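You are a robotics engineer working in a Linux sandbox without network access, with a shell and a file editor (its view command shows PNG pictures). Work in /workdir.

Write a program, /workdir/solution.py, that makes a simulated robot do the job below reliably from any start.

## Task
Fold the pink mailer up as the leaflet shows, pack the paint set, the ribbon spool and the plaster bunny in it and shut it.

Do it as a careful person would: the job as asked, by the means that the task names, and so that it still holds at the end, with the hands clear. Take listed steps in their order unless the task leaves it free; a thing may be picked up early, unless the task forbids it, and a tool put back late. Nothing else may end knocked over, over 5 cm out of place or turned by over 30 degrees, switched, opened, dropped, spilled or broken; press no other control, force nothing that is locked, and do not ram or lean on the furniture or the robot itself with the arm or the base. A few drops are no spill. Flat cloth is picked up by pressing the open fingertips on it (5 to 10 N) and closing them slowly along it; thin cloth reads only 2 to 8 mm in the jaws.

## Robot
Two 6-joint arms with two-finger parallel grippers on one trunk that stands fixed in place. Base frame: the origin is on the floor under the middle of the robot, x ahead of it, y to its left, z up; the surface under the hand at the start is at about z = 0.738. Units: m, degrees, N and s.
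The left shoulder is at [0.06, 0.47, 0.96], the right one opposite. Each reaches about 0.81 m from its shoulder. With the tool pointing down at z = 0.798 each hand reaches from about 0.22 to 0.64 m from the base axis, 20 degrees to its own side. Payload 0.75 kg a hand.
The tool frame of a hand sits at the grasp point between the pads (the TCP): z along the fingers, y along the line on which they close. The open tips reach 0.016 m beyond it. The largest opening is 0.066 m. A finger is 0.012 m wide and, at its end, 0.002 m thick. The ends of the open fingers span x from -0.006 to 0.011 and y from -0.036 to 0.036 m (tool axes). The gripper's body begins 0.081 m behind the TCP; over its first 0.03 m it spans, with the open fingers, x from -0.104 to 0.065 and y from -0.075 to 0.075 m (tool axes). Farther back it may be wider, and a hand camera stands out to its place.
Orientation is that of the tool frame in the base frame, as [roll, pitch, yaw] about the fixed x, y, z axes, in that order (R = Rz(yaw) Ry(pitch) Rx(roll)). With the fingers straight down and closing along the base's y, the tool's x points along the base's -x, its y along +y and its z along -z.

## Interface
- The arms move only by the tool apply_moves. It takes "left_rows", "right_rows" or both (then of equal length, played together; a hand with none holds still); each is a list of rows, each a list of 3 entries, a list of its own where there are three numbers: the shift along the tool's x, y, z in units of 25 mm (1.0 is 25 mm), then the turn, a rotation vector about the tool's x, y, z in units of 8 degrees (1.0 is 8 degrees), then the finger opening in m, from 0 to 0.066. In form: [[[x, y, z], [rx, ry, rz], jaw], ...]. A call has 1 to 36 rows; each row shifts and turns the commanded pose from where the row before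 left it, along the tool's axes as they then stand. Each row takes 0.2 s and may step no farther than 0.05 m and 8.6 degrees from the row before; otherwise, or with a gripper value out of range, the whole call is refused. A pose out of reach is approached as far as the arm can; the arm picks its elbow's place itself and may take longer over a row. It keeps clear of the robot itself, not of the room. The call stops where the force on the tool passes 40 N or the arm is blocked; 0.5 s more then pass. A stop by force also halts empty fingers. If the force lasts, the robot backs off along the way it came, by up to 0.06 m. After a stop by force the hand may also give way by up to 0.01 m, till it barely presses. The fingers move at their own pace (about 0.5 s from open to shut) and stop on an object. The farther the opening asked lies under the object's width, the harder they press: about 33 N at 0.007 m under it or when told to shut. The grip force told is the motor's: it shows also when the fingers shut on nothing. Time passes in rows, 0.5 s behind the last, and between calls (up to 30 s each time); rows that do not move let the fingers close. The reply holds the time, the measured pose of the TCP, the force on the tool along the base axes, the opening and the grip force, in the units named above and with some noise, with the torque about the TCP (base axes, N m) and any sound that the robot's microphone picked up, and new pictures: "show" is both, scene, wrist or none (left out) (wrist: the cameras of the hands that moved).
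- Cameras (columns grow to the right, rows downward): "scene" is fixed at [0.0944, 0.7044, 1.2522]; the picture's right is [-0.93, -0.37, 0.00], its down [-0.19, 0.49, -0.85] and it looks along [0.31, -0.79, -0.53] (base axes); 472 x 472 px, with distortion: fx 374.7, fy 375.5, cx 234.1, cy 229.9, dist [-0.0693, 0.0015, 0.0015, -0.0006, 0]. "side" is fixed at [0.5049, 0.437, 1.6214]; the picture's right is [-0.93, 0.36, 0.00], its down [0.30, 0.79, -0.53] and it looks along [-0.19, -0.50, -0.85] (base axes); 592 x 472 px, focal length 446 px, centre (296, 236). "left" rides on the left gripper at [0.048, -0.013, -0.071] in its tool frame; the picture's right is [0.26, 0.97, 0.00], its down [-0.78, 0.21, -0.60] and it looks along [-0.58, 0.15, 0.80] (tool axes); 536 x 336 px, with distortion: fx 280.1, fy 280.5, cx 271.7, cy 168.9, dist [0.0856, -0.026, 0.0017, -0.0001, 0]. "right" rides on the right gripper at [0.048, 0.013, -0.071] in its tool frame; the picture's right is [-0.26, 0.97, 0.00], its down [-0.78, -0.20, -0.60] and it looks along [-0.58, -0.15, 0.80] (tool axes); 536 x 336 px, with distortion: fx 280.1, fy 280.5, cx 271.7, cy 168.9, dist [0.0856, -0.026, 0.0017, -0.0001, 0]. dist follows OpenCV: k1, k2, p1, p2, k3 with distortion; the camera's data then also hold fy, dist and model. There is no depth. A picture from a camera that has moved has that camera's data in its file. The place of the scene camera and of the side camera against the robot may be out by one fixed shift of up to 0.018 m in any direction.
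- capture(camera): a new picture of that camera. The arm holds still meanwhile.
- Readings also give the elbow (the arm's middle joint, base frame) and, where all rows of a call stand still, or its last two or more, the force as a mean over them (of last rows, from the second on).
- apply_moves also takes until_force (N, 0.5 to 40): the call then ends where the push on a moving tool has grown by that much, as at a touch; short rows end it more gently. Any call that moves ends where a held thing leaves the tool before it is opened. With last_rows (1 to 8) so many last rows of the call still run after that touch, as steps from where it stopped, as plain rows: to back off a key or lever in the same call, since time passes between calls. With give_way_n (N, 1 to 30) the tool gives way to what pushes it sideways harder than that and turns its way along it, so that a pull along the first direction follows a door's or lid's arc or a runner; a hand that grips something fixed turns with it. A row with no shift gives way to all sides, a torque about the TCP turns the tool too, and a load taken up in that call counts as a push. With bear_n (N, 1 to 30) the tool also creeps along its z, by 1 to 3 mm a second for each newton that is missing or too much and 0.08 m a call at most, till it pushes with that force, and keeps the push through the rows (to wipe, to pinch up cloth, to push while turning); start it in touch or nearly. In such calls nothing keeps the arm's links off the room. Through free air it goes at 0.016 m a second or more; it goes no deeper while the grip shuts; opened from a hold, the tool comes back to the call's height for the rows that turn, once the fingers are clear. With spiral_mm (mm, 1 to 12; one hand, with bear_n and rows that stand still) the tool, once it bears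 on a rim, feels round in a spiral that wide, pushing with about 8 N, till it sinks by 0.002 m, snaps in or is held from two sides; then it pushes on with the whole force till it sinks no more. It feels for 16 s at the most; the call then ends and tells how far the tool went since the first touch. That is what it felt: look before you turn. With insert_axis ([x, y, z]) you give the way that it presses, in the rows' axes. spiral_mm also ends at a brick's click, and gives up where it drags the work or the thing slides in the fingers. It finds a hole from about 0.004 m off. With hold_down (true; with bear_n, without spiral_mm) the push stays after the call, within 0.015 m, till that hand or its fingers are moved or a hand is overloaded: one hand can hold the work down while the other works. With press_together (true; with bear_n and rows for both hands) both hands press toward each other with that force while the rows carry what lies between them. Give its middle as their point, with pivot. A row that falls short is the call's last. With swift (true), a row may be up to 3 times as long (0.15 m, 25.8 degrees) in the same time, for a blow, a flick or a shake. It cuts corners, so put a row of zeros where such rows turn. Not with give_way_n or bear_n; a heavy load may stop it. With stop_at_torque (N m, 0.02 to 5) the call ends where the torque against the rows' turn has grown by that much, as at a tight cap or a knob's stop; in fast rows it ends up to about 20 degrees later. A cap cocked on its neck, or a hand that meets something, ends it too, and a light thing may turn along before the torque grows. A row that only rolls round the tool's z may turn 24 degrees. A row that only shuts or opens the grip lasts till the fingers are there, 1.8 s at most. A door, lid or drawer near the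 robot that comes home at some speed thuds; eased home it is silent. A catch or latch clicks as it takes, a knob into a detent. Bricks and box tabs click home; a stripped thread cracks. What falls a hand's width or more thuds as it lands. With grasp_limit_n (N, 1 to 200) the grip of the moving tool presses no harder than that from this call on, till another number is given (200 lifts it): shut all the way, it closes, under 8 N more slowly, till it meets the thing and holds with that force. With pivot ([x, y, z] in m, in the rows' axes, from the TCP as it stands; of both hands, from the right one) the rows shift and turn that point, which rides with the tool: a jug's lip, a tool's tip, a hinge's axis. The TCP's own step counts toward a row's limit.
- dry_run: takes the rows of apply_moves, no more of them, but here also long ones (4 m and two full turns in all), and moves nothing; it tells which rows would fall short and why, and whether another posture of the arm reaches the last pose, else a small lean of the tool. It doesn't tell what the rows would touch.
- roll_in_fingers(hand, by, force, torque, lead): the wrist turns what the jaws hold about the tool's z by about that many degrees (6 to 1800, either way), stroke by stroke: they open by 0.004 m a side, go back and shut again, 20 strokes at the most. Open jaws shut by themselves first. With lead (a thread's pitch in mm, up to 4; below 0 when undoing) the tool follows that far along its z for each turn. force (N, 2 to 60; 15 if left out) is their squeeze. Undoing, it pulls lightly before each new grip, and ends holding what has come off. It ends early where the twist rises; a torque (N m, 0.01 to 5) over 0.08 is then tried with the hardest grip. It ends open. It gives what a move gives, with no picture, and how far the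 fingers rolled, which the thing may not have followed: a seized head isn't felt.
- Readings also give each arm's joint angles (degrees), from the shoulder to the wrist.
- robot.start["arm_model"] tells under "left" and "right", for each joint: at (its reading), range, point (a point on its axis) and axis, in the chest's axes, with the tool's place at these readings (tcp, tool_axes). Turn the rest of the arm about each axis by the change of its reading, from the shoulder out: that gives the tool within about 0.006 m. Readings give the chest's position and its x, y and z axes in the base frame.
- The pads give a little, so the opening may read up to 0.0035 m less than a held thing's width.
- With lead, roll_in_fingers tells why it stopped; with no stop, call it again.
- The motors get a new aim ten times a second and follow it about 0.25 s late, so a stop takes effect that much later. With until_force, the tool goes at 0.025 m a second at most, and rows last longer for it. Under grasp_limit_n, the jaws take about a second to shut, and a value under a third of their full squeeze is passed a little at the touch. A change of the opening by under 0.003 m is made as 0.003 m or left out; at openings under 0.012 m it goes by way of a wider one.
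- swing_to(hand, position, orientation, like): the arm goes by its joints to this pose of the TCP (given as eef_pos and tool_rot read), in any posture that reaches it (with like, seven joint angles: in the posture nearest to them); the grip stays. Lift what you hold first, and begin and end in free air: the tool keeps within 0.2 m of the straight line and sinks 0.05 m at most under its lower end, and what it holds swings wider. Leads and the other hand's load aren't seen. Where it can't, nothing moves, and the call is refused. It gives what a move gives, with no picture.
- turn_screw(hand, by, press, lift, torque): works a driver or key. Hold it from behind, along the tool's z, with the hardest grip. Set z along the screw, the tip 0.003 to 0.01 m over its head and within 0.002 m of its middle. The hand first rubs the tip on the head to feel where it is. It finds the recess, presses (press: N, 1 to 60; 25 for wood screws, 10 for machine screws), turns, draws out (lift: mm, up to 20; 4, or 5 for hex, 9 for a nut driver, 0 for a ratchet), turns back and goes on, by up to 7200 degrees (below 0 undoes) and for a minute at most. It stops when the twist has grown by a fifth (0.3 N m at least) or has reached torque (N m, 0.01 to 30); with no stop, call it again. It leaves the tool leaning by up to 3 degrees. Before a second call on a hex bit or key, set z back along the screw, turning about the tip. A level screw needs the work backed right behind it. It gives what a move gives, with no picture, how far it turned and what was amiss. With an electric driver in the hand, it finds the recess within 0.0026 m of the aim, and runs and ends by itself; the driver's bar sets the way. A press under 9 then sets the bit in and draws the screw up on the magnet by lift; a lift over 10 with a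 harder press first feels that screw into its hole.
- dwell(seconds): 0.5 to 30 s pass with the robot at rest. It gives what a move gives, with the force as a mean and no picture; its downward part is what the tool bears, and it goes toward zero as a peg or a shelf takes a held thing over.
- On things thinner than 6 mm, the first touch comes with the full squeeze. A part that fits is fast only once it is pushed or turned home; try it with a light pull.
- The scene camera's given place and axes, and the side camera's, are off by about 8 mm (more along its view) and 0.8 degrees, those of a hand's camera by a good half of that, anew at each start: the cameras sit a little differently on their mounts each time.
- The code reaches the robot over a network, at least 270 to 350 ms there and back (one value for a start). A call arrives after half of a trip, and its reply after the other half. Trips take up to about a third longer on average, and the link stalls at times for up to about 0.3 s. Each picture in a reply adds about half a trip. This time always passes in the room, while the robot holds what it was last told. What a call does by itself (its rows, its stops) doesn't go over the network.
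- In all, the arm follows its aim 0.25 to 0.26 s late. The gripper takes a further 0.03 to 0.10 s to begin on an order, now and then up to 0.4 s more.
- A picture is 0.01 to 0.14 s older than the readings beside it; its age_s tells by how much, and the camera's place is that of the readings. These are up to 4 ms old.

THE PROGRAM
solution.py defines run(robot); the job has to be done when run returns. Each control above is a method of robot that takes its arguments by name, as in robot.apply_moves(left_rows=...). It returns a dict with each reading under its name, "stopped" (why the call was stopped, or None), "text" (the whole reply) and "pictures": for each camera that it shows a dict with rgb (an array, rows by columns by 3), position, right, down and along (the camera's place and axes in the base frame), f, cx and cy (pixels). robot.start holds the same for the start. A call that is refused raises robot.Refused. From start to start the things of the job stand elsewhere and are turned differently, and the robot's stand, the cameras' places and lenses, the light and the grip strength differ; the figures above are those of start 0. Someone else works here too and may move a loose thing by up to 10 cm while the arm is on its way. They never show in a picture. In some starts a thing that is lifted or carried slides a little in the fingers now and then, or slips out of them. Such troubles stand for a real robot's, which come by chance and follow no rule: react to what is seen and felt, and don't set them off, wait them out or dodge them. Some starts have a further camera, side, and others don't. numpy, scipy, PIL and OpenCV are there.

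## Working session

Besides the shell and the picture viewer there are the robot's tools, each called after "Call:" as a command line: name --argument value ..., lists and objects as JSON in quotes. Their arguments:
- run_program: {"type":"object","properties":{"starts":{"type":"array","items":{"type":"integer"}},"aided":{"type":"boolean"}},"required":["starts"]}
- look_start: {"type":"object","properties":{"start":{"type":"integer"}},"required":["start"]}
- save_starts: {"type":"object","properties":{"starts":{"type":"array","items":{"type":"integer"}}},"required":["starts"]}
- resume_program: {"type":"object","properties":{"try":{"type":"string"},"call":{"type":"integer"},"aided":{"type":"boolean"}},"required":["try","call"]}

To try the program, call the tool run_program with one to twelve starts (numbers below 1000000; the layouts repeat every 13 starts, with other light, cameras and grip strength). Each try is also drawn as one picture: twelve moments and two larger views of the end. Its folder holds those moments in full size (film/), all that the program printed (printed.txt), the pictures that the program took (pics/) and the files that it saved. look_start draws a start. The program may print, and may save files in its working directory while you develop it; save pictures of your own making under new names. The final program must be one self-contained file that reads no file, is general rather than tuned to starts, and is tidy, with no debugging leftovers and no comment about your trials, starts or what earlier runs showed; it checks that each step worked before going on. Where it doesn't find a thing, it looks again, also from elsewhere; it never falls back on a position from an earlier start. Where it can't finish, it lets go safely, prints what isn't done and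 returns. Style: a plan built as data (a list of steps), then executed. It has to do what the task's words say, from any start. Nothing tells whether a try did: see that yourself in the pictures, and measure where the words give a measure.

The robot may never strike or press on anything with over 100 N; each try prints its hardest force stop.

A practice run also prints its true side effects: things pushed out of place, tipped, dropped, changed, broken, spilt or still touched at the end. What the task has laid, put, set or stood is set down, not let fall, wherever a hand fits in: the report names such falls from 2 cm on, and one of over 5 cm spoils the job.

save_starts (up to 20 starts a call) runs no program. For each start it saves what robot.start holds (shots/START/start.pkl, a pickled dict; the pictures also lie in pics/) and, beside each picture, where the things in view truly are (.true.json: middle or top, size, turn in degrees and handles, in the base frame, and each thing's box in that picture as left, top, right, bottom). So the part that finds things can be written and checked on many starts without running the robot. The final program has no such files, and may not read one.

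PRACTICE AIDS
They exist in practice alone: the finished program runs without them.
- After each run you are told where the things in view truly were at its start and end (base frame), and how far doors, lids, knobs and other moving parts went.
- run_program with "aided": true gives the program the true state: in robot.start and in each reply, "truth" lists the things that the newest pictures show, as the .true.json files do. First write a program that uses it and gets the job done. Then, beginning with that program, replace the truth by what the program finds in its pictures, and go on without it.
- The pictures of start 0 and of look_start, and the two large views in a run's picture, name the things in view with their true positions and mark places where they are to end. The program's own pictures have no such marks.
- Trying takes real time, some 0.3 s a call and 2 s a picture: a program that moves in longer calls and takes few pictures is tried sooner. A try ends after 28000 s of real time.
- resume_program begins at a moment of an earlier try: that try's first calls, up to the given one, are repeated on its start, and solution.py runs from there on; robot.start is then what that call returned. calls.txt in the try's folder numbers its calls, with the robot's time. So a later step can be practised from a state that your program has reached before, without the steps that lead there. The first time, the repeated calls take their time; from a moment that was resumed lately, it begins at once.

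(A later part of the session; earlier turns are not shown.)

```bash
cd /workdir && ls && ls src dev && wc -l src/* dev/*.py
```

```text
dev
mk
out
pics
runs
shots
solution.py
src
start0
tmp
dev:
blank0.py
design.py
devkit.py
exp.py
exp1.py
exp_back.py
exp_back2.py
exp_half.py
exphead.py
fake.py
kin0.py
layouts.py
lg.py
lib0.py
old70.py
vis0.py

src:
10_geometry.py
20_pictures.py
30_mailer.py
40_calibration.py
45_clearance.py
50_motion.py
55_survey.py
60_bench.py
70_folding.py
  150 src/10_geometry.py
   87 src/20_pictures.py
   71 src/30_mailer.py
  180 src/40_calibration.py
   41 src/45_clearance.py
  241 src/50_motion.py
   43 src/55_survey.py
  175 src/60_bench.py
  179 src/70_folding.py
   52 dev/blank0.py
   53 dev/design.py
   40 dev/devkit.py
    4 dev/exp.py
   42 dev/exp1.py
   20 dev/exp_back.py
   17 dev/exp_back2.py
   13 dev/exp_half.py
   36 dev/exphead.py
   44 dev/fake.py
   31 dev/kin0.py
   21 dev/layouts.py
   15 dev/lg.py
   36 dev/lib0.py
   97 dev/old70.py
   20 dev/vis0.py
 1708 total
```

```bash
cd /workdir && cat src/10_geometry* src/20_pictures* src/30_mailer*
```

```text
"""Folds a roll-end mailer, packs three things in it and shuts it.

Lengths are in millimetres and angles in degrees; poses are 4 x 4 matrices. The pose of a
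hand is that of its fingertips. The mailer's frame lies on the table under the middle of its
floor: u points from the front wall to the lid, v to the left, w up.
"""
import re
from dataclasses import dataclass, field, replace
from functools import lru_cache
from itertools import product

import cv2
import numpy as np
from scipy import ndimage, optimize
from scipy.spatial import ConvexHull, cKDTree
from scipy.spatial.transform import Rotation

HANDS = ("left", "right")
SIDE = {"left": 1, "right": -1}
OTHER = {"left": "right", "right": "left"}
X, Y, Z = np.eye(3)


class Trouble(Exception):
    """A step did not have the result that it should have."""


# ---------------------------------------------------------------- geometry

def unit(v):
    v = np.asarray(v, float)
    return v / (np.linalg.norm(v, axis=-1, keepdims=True) + 1e-12)


def turn(vector):
    """Rotation matrix of a rotation vector."""
    return cv2.Rodrigues(np.radians(np.asarray(vector, float)))[0]


def turn_vector(matrix):
    return Rotation.from_matrix(matrix).as_rotvec(degrees=True)


def pose(place=(0, 0, 0), axes=None):
    result = np.eye(4)
    result[:3, 3] = place
    if axes is not None:
        result[:3, :3] = axes
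    return result


def inverse(frame):
    return pose(-frame[:3, :3].T @ frame[:3, 3], frame[:3, :3].T)


def carry(frame, points):
    return np.asarray(points, float) @ frame[:3, :3].T + frame[:3, 3]


def turn_about(point, vector):
    axes = turn(vector)
    return pose(point - axes @ np.asarray(point, float), axes)


def level_pose(x, y, z, yaw):
    return pose((x, y, z), turn(yaw * Z))


def yaw_of(frame):
    return np.degrees(np.arctan2(frame[1, 0], frame[0, 0]))


def shifted(frame, by):
    return pose(by) @ frame


def distance(a, b):
    """Shift and turn between two poses."""
    cosine = (np.trace(a[:3, :3].T @ b[:3, :3]) - 1) / 2
    return np.linalg.norm(a[:3, 3] - b[:3, 3]), np.degrees(np.arccos(np.clip(cosine, -1, 1)))


def between(a, b, count):
    """So many evenly spaced poses after a, the last of them b."""
    spin = turn_vector(a[:3, :3].T @ b[:3, :3])
    return [pose(a[:3, 3] + t * (b[:3, 3] - a[:3, 3]), a[:3, :3] @ turn(t * spin))
            for t in np.arange(1, count + 1) / count]


def sin(angle):
    return np.sin(np.radians(angle))


def cos(angle):
    return np.cos(np.radians(angle))


# ---------------------------------------------------------------- the arms' kinematics

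SHOULDER = {hand: np.array([60.0, 470.0 * side, 960.0]) for hand, side in SIDE.items()}
UPPER_ARM, FOREARM, ELBOW_CRANK = 305.9, 300.0, 11.25
TIP_FROM_TCP = pose((2.8, 0, 16))
TIP_FROM_WRIST = np.array([2.8, 0, 215.7])
JOINT_RANGE = np.array([[-172, 172], [-100, 69], [16, 175], [-172, 172], [5, 124], [-173, 173]])


def forward(hand, joints):
    sense = -SIDE[hand]
    axes = turn(sense * joints[0] * Z)
    elbow = SHOULDER[hand] + axes @ turn((joints[1] + ELBOW_CRANK) * Y) @ Z * UPPER_ARM
    axes = axes @ turn((joints[1] + joints[2] - 90) * Y)
    wrist = elbow + axes[:, 0] * FOREARM
    axes = (axes @ turn(sense * joints[3] * X) @ turn(joints[4] * Y)
            @ turn(sense * joints[5] * X) @ turn(90 * Y))
    return pose(wrist + axes @ TIP_FROM_WRIST, axes)


def backward(hand, tip):
    """Joint angles for a pose, elbow up; None if it is too far away."""
    sense = -SIDE[hand]
    span = carry(tip, -TIP_FROM_WRIST) - SHOULDER[hand]
    reach = np.linalg.norm(span)
    if not 100 < reach < UPPER_ARM + FOREARM:
        return None
    bearing = np.degrees(np.arctan2(span[1], span[0]))
    at_shoulder, at_wrist, from_vertical = np.degrees(np.arccos([
        (UPPER_ARM ** 2 + reach ** 2 - FOREARM ** 2) / (2 * UPPER_ARM * reach),
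        (FOREARM ** 2 + reach ** 2 - UPPER_ARM ** 2) / (2 * FOREARM * reach), span[2] / reach]))
    lift, bend = from_vertical - at_shoulder - ELBOW_CRANK, at_shoulder + at_wrist + ELBOW_CRANK
    rest = (turn(bearing * Z) @ turn((lift + bend - 90) * Y)).T @ tip[:3, :3] @ turn(-90 * Y)
    roll, pitch, spin = np.degrees([np.arctan2(rest[1, 0], -rest[2, 0]),
                                    np.arccos(np.clip(rest[0, 0], -1, 1)),
                                    np.arctan2(rest[0, 1], rest[0, 2])])
    return np.array([sense * bearing, lift, bend, sense * roll, pitch, sense * spin])


def within_range(joints):
    return joints is not None and bool(np.all((joints > JOINT_RANGE[:, 0]) & (joints < JOINT_RANGE[:, 1])))


def read_pose(reply, hand):
    axes = Rotation.from_euler("xyz", reply[hand + "_tool_rot"], degrees=True).as_matrix()
    return pose(1000 * np.array(reply[hand + "_eef_pos"]), axes) @ TIP_FROM_TCP


def read_joints(reply, hand):
    told = np.delete(np.array(reply[hand + "_joint angles"], float), 2)
    finer = backward(hand, read_pose(reply, hand))
    return finer if finer is not None and np.abs(finer - told).max() < 1 else told


# ---------------------------------------------------------------- pictures

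class Picture:
    """One picture with its lens, the place told for its camera and what its colours say."""

    def __init__(self, name, data, reading):
        self.name, self.rgb = name, np.asarray(data["rgb"])
        self.size = np.array(self.rgb.shape[1::-1])
        self.focal = np.array([data["f"], data.get("fy", data["f"])])
        self.centre = np.array([data["cx"], data["cy"]])
        self.dist = np.array(data.get("dist", np.zeros(5)), float)
        left, _, right = np.linalg.svd(np.column_stack([data["right"], data["down"], data["along"]]))
        self.told = pose(1000 * np.asarray(data["position"]), left @ right)
        self.camera = self.told
        self.joints = {hand: read_joints(reading, hand) for hand in HANDS}
        self.gaps = {hand: 1000 * reading[hand + "_finger_gap"] for hand in HANDS}
        self.mount = inverse(read_pose(reading, name)) @ self.told if name in HANDS else None
        self.smooth = cv2.GaussianBlur(self.rgb.astype(np.float32), (0, 0), 0.8)
        self.light = self.smooth.max(2)
        self.pinkness = self.smooth @ np.float32([1, -2, 1])
        self.dark = self.light < 0.33 * np.percentile(self.light, 90)
        self.pink = (self.pinkness > 0.16 * (self.light + 10)) & ~self.dark
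        solid = cv2.morphologyEx(self.dark.astype(np.uint8), cv2.MORPH_OPEN, np.ones((7, 7)))
        self.hidden = cv2.dilate(solid, np.ones((11, 11))) > 0

    def project(self, points, camera=None):
        """Pixels of points; those far out of view land far outside the picture."""
        local = carry(inverse(self.camera if camera is None else camera), points)
        depth = np.maximum(local[..., 2], np.hypot(local[..., 0], local[..., 1]) / 1.7 + 1e-6)
        x, y = local[..., 0] / depth, local[..., 1] / depth
        k1, k2, p1, p2, k3 = self.dist
        r = x * x + y * y
        gain = 1 + r * (k1 + r * (k2 + r * k3))
        bent = np.stack([x * gain + 2 * p1 * x * y + p2 * (r + 2 * x * x),
                         y * gain + 2 * p2 * x * y + p1 * (r + 2 * y * y)], -1)
        return bent * self.focal + self.centre

    def rays(self, pixels):
        lens = np.array([[self.focal[0], 0, self.centre[0]], [0, self.focal[1], self.centre[1]], [0, 0, 1]])
        flat = cv2.undistortPoints(np.array(pixels, float).reshape(-1, 1, 2), lens, self.dist)[:, 0]
        return unit(np.c_[flat, np.ones(len(flat))]) @ self.camera[:3, :3].T

    def on_level(self, pixels, height):
        rays = self.rays(pixels)
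        return self.camera[:3, 3] + rays * ((height - self.camera[2, 3]) / rays[:, 2:])

    def shows(self, pixels, rim=6):
        return np.all((pixels > rim) & (pixels < self.size - 1 - rim), -1)


def sample(image, pixels):
    return ndimage.map_coordinates(np.asarray(image, np.float32), [pixels[..., 1], pixels[..., 0]],
                                   order=1, mode="nearest")


def mask_edge(mask, skip):
    """Pixels on the edge of a mask and their outward normals."""
    rows, columns = np.nonzero(mask & ~ndimage.binary_erosion(mask, border_value=1) & ~skip)
    down, right = np.gradient(cv2.GaussianBlur(mask.astype(np.float32), (0, 0), 2))
    return np.c_[columns, rows].astype(float), -unit(np.c_[right[rows, columns], down[rows, columns]])


def edge_offsets(image, pixels, normals):
    """How far along each normal the image steps down, and by how much it does."""
    profile = sample(image, pixels[:, None] + normals[:, None] * np.linspace(-4, 4, 17)[:, None])
    high, low = profile[:, :3].mean(1), profile[:, -3:].mean(1)
    share = np.clip((profile - low[:, None]) / np.maximum(high - low, 1e-3)[:, None], 0, 1)
    return (share.mean(1) - 0.5) * 8.5, high - low


def fit(misfit, start, spread, middle=0.0, rounds=30):
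    """Robust least squares, with a normal prior of that spread about the middle."""
    def residuals(x):
        r = misfit(x)
        return np.r_[np.sign(r) * np.sqrt(np.log1p(r * r)), (x - middle) / spread]

    start = np.asarray(start, float)
    found = optimize.least_squares(lambda d: residuals(start + d), 0 * start, x_scale=spread,
                                   max_nfev=rounds, ftol=1e-5)
    return start + found.x


def nudge(six, depth):
    """A small shift and turn of a camera about the point that far ahead of it."""
    return pose(six[:3]) @ turn_about(depth * Z, six[3:])


# ---------------------------------------------------------------- the mailer

CARD = 3.0


@dataclass
class Panel:
    """A panel's outline in the flat blank and the crease that joins it to its parent."""
    parent: str
    crease: tuple
    axis: tuple
    corners: np.ndarray


def make_panels():
    def panel(parent, crease, axis, corners, flip=(1, 1)):
        flat = np.array(corners, float) * flip
        if flip[0] * flip[1] < 0:
            flat = flat[::-1]
        return Panel(parent, np.array([*crease, CARD / 2]), axis, np.c_[flat, np.full(len(flat), CARD / 2)])

    ear = [(62, 90), (125.5, 90), (124, 120), (110, 145), (66, 145), (62, 141)]
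    wing = [(130.7, 81.5), (234.8, 81.5), (214, 142.3), (178.5, 142.3), (165, 134.2), (150.2, 122),
            (140.2, 110), (133.7, 97)]
    panels = {
        "floor": panel(None, (0, 0), Z, [(-59, -93.3), (59, -93.3), (59, 93.3), (-59, 93.3)]),
        "front wall": panel("floor", (-59, 0), Y, [(-127.5, -90), (-59, -90), (-59, 90), (-127.5, 90)]),
        "back wall": panel("floor", (59, 0), -Y, [(59, -90), (128, -90), (128, 90), (59, 90)]),
        "lid": panel("back wall", (128, 0), -Y, [(128, -81.5), (242.4, -81.5), (242.4, 81.5), (128, 81.5)]),
        "tuck flap": panel("lid", (242.4, 0), -Y, [(242.4, -78.2), (288, -77.5), (299, -71.7), (304.5, -60),
                                                  (304.5, 60), (299, 71.7), (288, 77.5), (242.4, 78.2)])}
    for hand, side in SIDE.items():
        axis, flip = side * X, (1, side)
        panels[hand + " front ear"] = panel("front wall", (0, side * 90), axis, ear, (-1, side))
        panels[hand + " back ear"] = panel("back wall", (0, side * 90), axis, ear, flip)
        panels[hand + " lid wing"] = panel("lid", (0, side * 81.5), axis, wing, flip)
        panels[hand + " outer wall"] = panel("floor", (0, side * 93.3), axis,
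                                             [(-60.3, 93.3), (60.3, 93.3), (60.3, 162.3), (-60.3, 162.3)], flip)
        panels[hand + " wall top"] = panel(hand + " outer wall", (0, side * 162.3), axis,
                                           [(-55.5, 162.3), (55.5, 162.3), (55.3, 169), (-55.3, 169)], flip)
        panels[hand + " inner wall"] = panel(hand + " wall top", (0, side * 169), axis,
                                             [(-55.3, 169), (55.3, 169), (53, 237.2), (-53, 237.2)], flip)
    return panels


PANELS = make_panels()


def panel_frames(folds):
    """For each panel, what takes it from the flat blank to its place at these fold angles."""
    frames = {}
    for name, panel in PANELS.items():
        frames[name] = frames.get(panel.parent, np.eye(4)) @ turn_about(panel.crease, folds.get(name, 0) * panel.axis)
    return frames



@lru_cache(None)
def panel_points(name):
    """Points along a panel's edges and over its face, in the flat blank."""
    corners = PANELS[name].corners
    rim = np.vstack([np.linspace(a, b, int(np.linalg.norm(b - a) / 7) + 1, endpoint=False)
                     for a, b in zip(corners, np.roll(corners, -1, 0))])
    middle = corners.mean(0)
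    return np.vstack([rim] + [middle + share * (rim[::skip] - middle) for share, skip in ((0.7, 2), (0.4, 4), (0.1, 12))])


def card_points(folds):
    """Points all over the mailer at these fold angles."""
    return np.vstack([carry(frame, panel_points(name)) for name, frame in panel_frames(folds).items()])
```

```bash
cd /workdir && cat src/40* src/45* src/50* 
```

```text
# ---------------------------------------------------------------- calibration on the flat blank

HALF_OUTLINE = np.array([
    (-117.5, 0), (-118.8, 5), (-122.5, 8.7), (-127.5, 10), (-127.5, 91), (-125.5, 91.5), (-124, 120),
    (-110, 145), (-66, 145), (-62, 141), (-60.3, 141), (-60.3, 163.7), (-55.5, 163.7), (-53, 237.2),
    (-40, 237.2), (-39, 238.5), (-23, 238.5), (-22, 237.2), (22, 237.2), (23, 238.5), (39, 238.5),
    (40, 237.2), (53, 237.2), (55.5, 163.7), (60.3, 163.7), (60.3, 141), (62, 141), (66, 145),
    (110, 145), (124, 120), (125.5, 91.5), (128, 91), (128, 84), (130.7, 84), (133.7, 97), (140.2, 110),
    (150.2, 122), (165, 134.2), (178.5, 142.3), (214, 142.3), (234, 84), (242, 83), (242, 78.2),
    (286, 77.5), (293, 76), (299, 71.7), (303, 66), (304.5, 59), (304.5, 0)])
OUTLINE = np.vstack([HALF_OUTLINE, HALF_OUTLINE[-2:0:-1] * (1, -1)])
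TABLE_ROUGHLY = 739.0


def outline_points(spacing=3.0):
    """Points along the upper edge of the flat blank, and the edge's direction at each."""
    points, directions = [], []
    for a, b in zip(OUTLINE, np.roll(OUTLINE, -1, 0)):
        length = np.linalg.norm(b - a)
        if length > 6:
            for t in np.linspace(2, length - 2, int(length / spacing)):
                points.append([*(a + unit(b - a) * t), CARD])
                directions.append([*unit(b - a), 0])
    return np.array(points), np.array(directions)


EDGE_POINTS, EDGE_DIRECTIONS = outline_points()


def search_blank(picture, table, cell=5.0):
    """The flat blank's rough pose, and the share of it that the picture confirms."""
    xs, ys = np.arange(-250, 1050, cell), np.arange(-750, 750, cell)
    pixels = picture.project(np.stack([*np.meshgrid(xs, ys), np.full((len(ys), len(xs)), table + CARD)], -1))
    seen = picture.shows(pixels, 0) * (1 - sample(picture.dark, pixels))
    evidence = (seen * (2 * sample(picture.pink, pixels) - 1)).astype(np.float32)
    radius, best = int(345 / cell), (-np.inf, None)
    for yaw in range(-180, 180, 3):
        shape = np.zeros((2 * radius + 1,) * 2, np.float32)
        corners = OUTLINE @ turn(yaw * Z)[:2, :2].T / cell + radius
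        cv2.fillPoly(shape, [np.round(corners * 16).astype(np.int32)], 1.0, shift=4)
        _, score, _, (i, j) = cv2.minMaxLoc(cv2.matchTemplate(evidence, shape / shape.sum(), cv2.TM_CCORR))
        if score > best[0]:
            best = score, level_pose(xs[i + radius], ys[j + radius], table, yaw)
    return best


@dataclass
class EdgeMatch:
    """Points of the blank's outline and where a picture shows them."""
    picture: Picture
    points: np.ndarray
    pixels: np.ndarray
    normals: np.ndarray

    def misfit(self, blank, camera):
        return ((self.picture.project(carry(blank, self.points), camera) - self.pixels) * self.normals).sum(1)


def match_blank(picture, blank, widths=(20, 14, 10, 7, 5, 3, 2)):
    """Pulls the outline onto the pink edges of a picture; None if it does not fit them."""
    edge, outward = mask_edge(picture.pink, picture.hidden)
    if len(edge) < 100:
        return None
    spread, six = np.array([10, 10, 10, 3, 3, 3.0]), np.zeros(6)

    def drawn():
        camera = picture.camera @ nudge(six, 90)
        pixels = picture.project(carry(blank, EDGE_POINTS), camera)
        along = unit(picture.project(carry(blank, EDGE_POINTS + 0.1 * EDGE_DIRECTIONS), camera) - pixels)
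        return pixels, along[:, ::-1] * (1, -1)

    def refit(match, width):
        return fit(lambda x: match.misfit(blank, picture.camera @ nudge(x, 90)) / width, six, spread, rounds=8)

    for width in widths:
        pixels, normals = drawn()
        gap, nearest = cKDTree(np.c_[pixels, 2 * width * normals]).query(np.c_[edge, 2 * width * outward][::2])
        near = gap < 4 * width
        six = refit(EdgeMatch(picture, EDGE_POINTS[nearest[near]], edge[::2][near], normals[nearest[near]]), width / 2)
    for _ in range(3):
        pixels, normals = drawn()
        offset, step = edge_offsets(picture.pinkness, pixels, normals)
        clear = picture.shows(pixels) & (sample(picture.hidden, pixels) < 0.1)
        good = clear & (step > 0.5 * np.median(picture.pinkness[picture.pink]))
        if good.sum() < max(60, 0.5 * clear.sum()):
            return None
        match = EdgeMatch(picture, EDGE_POINTS[good], (pixels + normals * offset[:, None])[good], normals[good])
        six = refit(match, 0.7)
    return match if np.median(np.abs(match.misfit(blank, picture.camera @ nudge(six, 90)))) < 0.5 else None


def finger_end(side, gap):
    """Corners of the last 30 mm of a finger, in the hand's frame."""
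    return np.array([(x, side * (gap / 2 + y), z) for xs, ys, z in
                     (((-5, 5), (0, 1.5), 0), ((-14.9, 11.4), (2.55, 13.6), -30)) for x in xs for y in ys])


def outside_by(corners, pixels):
    """Signed distance of pixels from the convex hull of the corners."""
    hull = corners[cv2.convexHull(corners.astype(np.float32), returnPoints=False)[:, 0]]
    normals = unit(np.roll(hull, -1, 0) - hull)[:, ::-1] * (1, -1)
    return ((pixels[:, None] - hull) * normals).sum(2).max(1)


class FingerMatch:
    """The edges of a hand's own fingertips, which stay put in all pictures of its camera."""

    def __init__(self, pictures):
        self.picture = first = pictures[0]
        self.ends = [finger_end(side, first.gaps[first.name]) for side in (1, -1)]
        red = np.percentile([picture.smooth[..., 0] for picture in pictures], 60, axis=0)
        black = red < 0.6 * np.percentile(red, 80)
        labels = ndimage.label(black)[0]
        edge, outward = mask_edge(black & np.isin(labels, labels[-1]), np.zeros_like(black))
        edge += outward * edge_offsets(-red, edge, outward)[0][:, None]
        self.edges, self.six = [], np.zeros(6)
        tips = [first.project(end[:4].mean(0), first.mount) for end in self.ends]
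        for end, tip in zip(self.ends, tips):
            near = edge[np.linalg.norm(edge - tip, axis=1) < 75]
            if len(near) < 30:
                raise Trouble(f"the {first.name} camera does not show the fingertips")
            ahead = near @ unit(tip - first.project(end[4:].mean(0), first.mount))
            self.edges.append(edge[np.linalg.norm(edge - near[ahead.argmax()], axis=1) < 55])
        for width in (20, 5, 1):
            self.six = fit(lambda x: self.misfit(x) / width, self.six, np.array([5, 5, 5, 0.1, 0.1, 0.1]))

    def misfit(self, six):
        mount = self.picture.mount @ nudge(six, 90)
        return np.concatenate([outside_by(self.picture.project(end, mount), edge)
                               for end, edge in zip(self.ends, self.edges)])


class Calibration:
    """How the joints and the cameras truly differ from their readings."""

    SPREAD = {"blank": [50, 50, 8, 20], "scene": [9, 9, 12, 0.7, 0.7, 0.7], "side": [9, 9, 12, 0.7, 0.7, 0.7],
              "left": [4, 4, 4, 0.35, 0.35, 0.35], "right": [4, 4, 4, 0.35, 0.35, 0.35],
              "left joints": [1, 1, 1, 2, 2, 2], "right joints": [1, 1, 1, 2, 2, 2]}

    def __init__(self):
        self.values = {name: np.zeros(len(spread)) for name, spread in self.SPREAD.items()}
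        self.matches, self.fingers = [], {}

    @property
    def blank(self):
        return level_pose(*self.values["blank"])

    def true_pose(self, hand, joints):
        return forward(hand, joints + self.values[hand + " joints"])

    def joints_for(self, hand, tip):
        joints = backward(hand, tip)
        return None if joints is None else joints - self.values[hand + " joints"]

    def camera(self, picture, values=None):
        values, name = values or self.values, picture.name
        if name not in HANDS:
            return picture.told @ nudge(values[name], 0)
        return forward(name, picture.joints[name] + values[name + " joints"]) @ picture.mount @ nudge(values[name], 90)

    def errors(self):
        return np.array([np.median(np.abs(m.misfit(self.blank, self.camera(m.picture)))) for m in self.matches])

    def solve(self, widths=(10, 2)):
        cuts = np.cumsum([len(spread) for spread in self.SPREAD.values()])[:-1]
        spread = np.concatenate(list(self.SPREAD.values()))
        middle = np.zeros(len(spread))
        middle[:4] = *self.values["blank"][:2], TABLE_ROUGHLY, self.values["blank"][3]

        def misfit(x):
            values = dict(zip(self.SPREAD, np.split(x, cuts)))
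            blank = level_pose(*values["blank"])
            return np.concatenate([m.misfit(blank, self.camera(m.picture, values))[::2] for m in self.matches]
                                  + [match.misfit(values[hand]) for hand, match in self.fingers.items()])

        for width in widths:
            found = fit(lambda x: misfit(x) / width, np.concatenate(list(self.values.values())), spread, middle, 12)
            self.values = dict(zip(self.SPREAD, np.split(found, cuts)))


# ---------------------------------------------------------------- keeping the hands clear

PLATFORM_FRONT, PLATFORM_TOP = 170.0, 833.0
FINGER_SECTIONS = ((0, (-5, 5), 1.5), (-30, (-15, 11.5), 13.6), (-55, (-24, 22), 23), (-70, (-30, 30), 24),
                   (-97, (-30, 30), 25))
BODY_BLOCKS = (((-30, 30), (-75, 75), (-127, -97)), ((-110, -30), (-22, 22), (-162, -115)),
               ((30, 65), (-28, 28), (-127, -88)), ((-36, 36), (-32, 32), (-240, -127)))


class Solid:
    """A union of convex parts, with points all over its surface."""

    def __init__(self, parts):
        self.hulls = [ConvexHull(part) for part in parts]
        shares = np.array([(i, j, 12 - i - j) for i in range(13) for j in range(13 - i)]) / 12
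        points = np.vstack([shares @ hull.points[face] for hull in self.hulls for face in hull.simplices])
        corners = np.vstack(parts)
        self.points = np.vstack([corners, points[np.unique(np.round(points / 12), axis=0, return_index=True)[1]]])

    def away(self, points):
        """How far points lie outside, or a little less."""
        return np.min([(points @ hull.equations[:, :3].T + hull.equations[:, 3]).max(-1) for hull in self.hulls], 0)


@lru_cache(None)
def hand_solid(gap):
    fingers = [[(x, side * (gap / 2 + y), z) for z, xs, thick in FINGER_SECTIONS for x in xs for y in (0, thick)]
               for side in (1, -1)]
    return Solid(fingers + [list(product(*block)) for block in BODY_BLOCKS])


def hands_apart(tips, gaps):
    solids = {hand: hand_solid(round(gaps[hand])) for hand in HANDS}
    return min(solids[hand].away(carry(inverse(tips[hand]) @ tips[other], solids[other].points)).min()
               for hand, other in OTHER.items())


def off_platform(tip, gap):
    points = carry(tip, hand_solid(round(gap)).points)
    return np.maximum(points[:, 0] - PLATFORM_FRONT, points[:, 2] - PLATFORM_TOP).min()

# ---------------------------------------------------------------- moving the arms

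OPEN = 66.0
ROW_TIME, MOST_ROWS = 0.2, 36
STIFFNESS = np.array([43, 265, 227, 80, 37, 10.4])


def hand_pose(place, heading=0.0, lean=0.0, twist=0.0):
    """Fingers that lean from straight down so as to point toward the heading.

    The twist is the bearing of the hand's camera from the fingers before they lean.
    """
    down = turn(twist * Z) @ np.diag([1.0, -1, -1])
    return pose(place, turn(lean * np.array([sin(heading), -cos(heading), 0])) @ down)


def backed(tip, by):
    return tip @ pose(-by * Z)


def mirrored(hand, frame):
    """A pose of the left hand as it is, or its mirror image for the right hand."""
    flip = np.diag([1, SIDE[hand], 1, 1])
    return flip @ frame @ flip


def give(hand, joints, push):
    """By how much the soft joints yield when the fingertips push with this force."""
    if not np.any(push):
        return np.zeros(6)
    levers = np.array([forward(hand, joints + 0.01 * one)[:3, 3] for one in np.eye(6)]) - forward(hand, joints)[:3, 3]
    return np.degrees(levers / 1000 / np.radians(0.01) @ push / STIFFNESS)


@dataclass
class Aim:
    """Where the fingertips are to be, how far open (None: as they are) and how they are to push."""
    pose: np.ndarray
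    jaw: float = None
    push: np.ndarray = field(default_factory=lambda: np.zeros(3))

    def toward(self, goal, count):
        jaws = np.linspace(self.jaw, self.jaw if goal.jaw is None else goal.jaw, count + 1)[1:]
        pushes = np.linspace(self.push, goal.push, count + 1)[1:]
        return [Aim(*parts) for parts in zip(between(self.pose, goal.pose, count), jaws, pushes)]


class Arm:
    """One arm's commands. Each joint is led by as much as its friction holds it back."""

    def __init__(self, hand, reading):
        self.hand = hand
        self.jaw = OPEN
        self.restart(reading)
        self.lead = np.array([[-0.3, -1.8, -1.0, -0.3, -0.15, -0.35], [0.3, -0.5, 0.1, 0.35, 0.3, 0.5]])

    def led(self):
        rising = (1 + self.sense) / 2
        lead = (1 - rising) * self.lead[0] + rising * self.lead[1]
        return forward(self.hand, self.aim + lead + give(self.hand, self.aim, self.push))

    def lead_to(self, joints, aim):
        self.sense = np.clip(self.sense + (joints - self.aim) / 0.04, -1, 1)
        self.aim, self.push = joints, aim.push
        return self.led(), aim.jaw

    def row(self, command, jaw):
        step = TIP_FROM_TCP @ inverse(self.command) @ command @ inverse(TIP_FROM_TCP)
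        self.command, self.jaw = command, jaw
        return [(step[:3, 3] / 25).tolist(), (turn_vector(step[:3, :3]) / 8).tolist(), float(jaw) / 1000]

    def restart(self, reading):
        """After a stop the robot goes on from about where the arm has got to."""
        self.aim, self.command = read_joints(reading, self.hand), read_pose(reading, self.hand)
        self.sense, self.push, self.exact = np.zeros(6), np.zeros(3), False

    def learn(self, joints):
        """Adjusts the leads by how far the joints came to rest from their aim, in free air."""
        short = np.clip(self.aim - joints, -0.6, 0.6)
        self.lead[0] += 0.7 * short * (self.sense == -1)
        self.lead[1] += 0.7 * short * (self.sense == 1)


class Rig:
    """The robot, moved by true poses of its fingertips."""

    def __init__(self, robot):
        self.robot, self.reading = robot, robot.start
        self.calibration = Calibration()
        self.arms = {hand: Arm(hand, robot.start) for hand in HANDS}
        self.fixed_cameras = [name for name in ("scene", "side") if name in robot.start["pictures"]]
        self.clicks = 0

    def tip(self, hand):
        return self.calibration.true_pose(hand, read_joints(self.reading, hand))

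    def aim(self, hand):
        return self.calibration.true_pose(hand, self.arms[hand].aim)

    def gap(self, hand):
        return 1000 * self.reading[hand + "_finger_gap"]

    def reaches(self, hand, tip):
        return within_range(self.calibration.joints_for(hand, tip))

    def look(self, name):
        picture = Picture(name, self.robot.capture(camera=name)["pictures"][name], self.reading)
        picture.camera = self.calibration.camera(picture)
        return picture

    def anchor(self, hand):
        """Makes the robot's own command known exactly; the hand must be in free air."""
        arm = self.arms[hand]
        tcp = arm.command @ inverse(TIP_FROM_TCP)
        self.reading = self.robot.swing_to(
            hand=hand, position=(tcp[:3, 3] / 1000).tolist(), like=self.reading[hand + "_joint angles"],
            orientation=Rotation.from_matrix(tcp[:3, :3]).as_euler("xyz", degrees=True).tolist())
        arm.exact = True

    def send(self, commands, rest=0, carrying=False, **options):
        """Plays equally long lists of commands and openings for one hand or both.

        The robot stops whenever card slides off the fingers; unless something is carried, it is sent on.
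        """
        arms = [self.arms[hand] for hand in commands]
        stages = list(zip(*commands.values()))
        stages += stages[-1:] * rest
        while stages:
            rows, begun = [[] for _ in arms], []
            for index, stage in enumerate(stages):
                steps = [distance(arm.command, command) for arm, (command, _) in zip(arms, stage)]
                count = int(np.ceil(max(1, *(max(shift / 45, spin / 8.4) for shift, spin in steps))))
                if begun and len(begun) + count > MOST_ROWS:
                    break
                begun += [index] * count
                for arm, own, (command, jaw) in zip(arms, rows, stage):
                    own += [arm.row(part, jaw) for part in between(arm.command, command, count)]
            self.reading = self.robot.apply_moves(**{arm.hand + "_rows": own for arm, own in zip(arms, rows)}, **options)
            self.clicks += self.reading["text"].count("click")
            stopped, done = self.reading["stopped"], begun[-1] + 1
            if stopped and "left the tool" in stopped and not carrying:
                row = re.search(r"row (\d+)", stopped)
                done = begun[min(int(row[1]), len(begun)) - 1 if row else -1]
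                for arm in arms:
                    arm.command, arm.exact = read_pose(self.reading, arm.hand), False
            elif stopped or "out of reach" in self.reading["text"]:
                for arm in arms:
                    arm.restart(self.reading)
                raise Trouble(stopped or "an arm fell short of its aim")
            stages = stages[done:]

    def room(self, aims, obstacles=None):
        """How far the hands at these aims keep from the robot and the obstacles."""
        tips = {hand: aims[hand].pose if hand in aims else self.tip(hand) for hand in HANDS}
        gaps = {hand: aims[hand].jaw if hand in aims else self.gap(hand) for hand in HANDS}
        room = [hands_apart(tips, gaps)]
        for hand, aim in aims.items():
            joints = self.calibration.joints_for(hand, aim.pose)
            if not within_range(joints):
                return -np.inf
            room.append(off_platform(forward(hand, joints + give(hand, joints, aim.push)), aim.jaw))
            if obstacles is not None:
                room.append(hand_solid(round(aim.jaw)).away(carry(inverse(aim.pose), obstacles)).min())
        return min(room)

    def vet(self, ways):
        """Refuses ways that an arm cannot go, or on which a hand would meet the robot."""
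        room = [self.room(dict(zip(ways, stage))) for stage in zip(*ways.values())]
        if not min(room) > min(3, room[0] - 3):
            raise Trouble("an arm cannot follow its path")

    def move(self, paths, speed=120.0, rest=0, **options):
        """Takes the hands through their lists of aims, in step with each other."""
        ways = {hand: [Aim(self.aim(hand), self.arms[hand].jaw, self.arms[hand].push)] for hand in paths}
        for stage in zip(*paths.values()):
            count = 1
            for hand, goal in zip(paths, stage):
                last = ways[hand][-1]
                shift, spin = distance(last.pose, goal.pose)
                strain = np.abs(give(hand, self.arms[hand].aim, goal.push - last.push)).max()
                count = max(count, int(np.ceil(max(shift / (speed * ROW_TIME), spin / 7, strain))))
            for hand, goal in zip(paths, stage):
                ways[hand] += ways[hand][-1].toward(goal, count)
        ways = {hand: way[1:] for hand, way in ways.items()}
        self.vet(ways)
        self.send({hand: [self.arms[hand].lead_to(self.calibration.joints_for(hand, aim.pose), aim) for aim in way]
                   for hand, way in ways.items()}, rest, **options)

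    def leg(self, hand, start, end):
        """Aims along a straight line on which the wrist turns as its joints would have it."""
        first, last = (self.calibration.joints_for(hand, aim.pose) for aim in (start, end))
        if first is None or last is None:
            return [end]
        count = 1 + int(max(np.abs(last - first).max() / 7, distance(start.pose, end.pose)[0] / 20))
        aims = start.toward(end, count)
        if distance(start.pose, end.pose)[1] > 60:
            for aim, joints in zip(aims, np.linspace(first, last, count + 1)[1:]):
                aim.pose[:3, :3] = self.calibration.true_pose(hand, joints)[:3, :3]
        return aims

    def travel(self, hand, goal, jaw, obstacles):
        """Takes a hand to the goal by the shortest of a few ways round that keeps clear."""
        start, end = Aim(self.aim(hand), max(self.arms[hand].jaw, self.gap(hand))), Aim(goal, jaw)

        def exits(tip):
            places = [tip, *(shifted(tip, by * Z) for by in (30, 80, 160)), *(backed(tip, by) for by in (40, 110))]
            return places + [shifted(place, (-30, 110 * SIDE[hand], 0)) for place in places[:4]]

        def length(ends):
            return np.linalg.norm(np.diff([tip[:3, 3] for tip in (start.pose, *ends, goal)], axis=0), axis=1).sum()

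        def wanted(aim):
            return min(14, *(room - 2 + 0.1 * distance(aim.pose, near.pose)[0] for near, room in tight))

        tight = [(aim, self.room({hand: aim}, obstacles)) for aim in (start, end)]
        for slack in (0, 8):
            for out, back in sorted(product(exits(start.pose), exits(goal)), key=length):
                corners = [start, Aim(out, start.jaw), Aim(back, jaw), end]
                legs = [self.leg(hand, *pair) for pair in zip(corners, corners[1:])]
                if all(self.room({hand: aim}, obstacles) > wanted(aim) - slack for aim in corners + sum(legs, [])):
                    return self.move({hand: [Aim(aim.pose) for aim in legs[0]] + legs[1] + legs[2]}, speed=200)
        raise Trouble(f"the {hand} hand finds no clear way")

    def wait(self, seconds):
        self.reading = self.robot.dwell(seconds=seconds)

    def press_on(self, hand, force):
        self.move({hand: [Aim(self.aim(hand), push=self.arms[hand].push - force * Z)]})

    def settle(self, hand, tolerance=1.5, tries=3):
        """Brings a hand that is in free air onto its aim."""
        arm = self.arms[hand]
        for attempt in range(tries + 1):
            joints = read_joints(self.reading, hand)
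            arm.learn(joints)
            if distance(self.tip(hand), self.aim(hand))[0] <= tolerance or attempt == tries:
                return
            off = np.abs(arm.aim - joints) > 0.12
            arm.sense[off] = np.sign(arm.aim - joints)[off]
            self.send({hand: [(arm.led(), arm.jaw)]}, rest=1)
```

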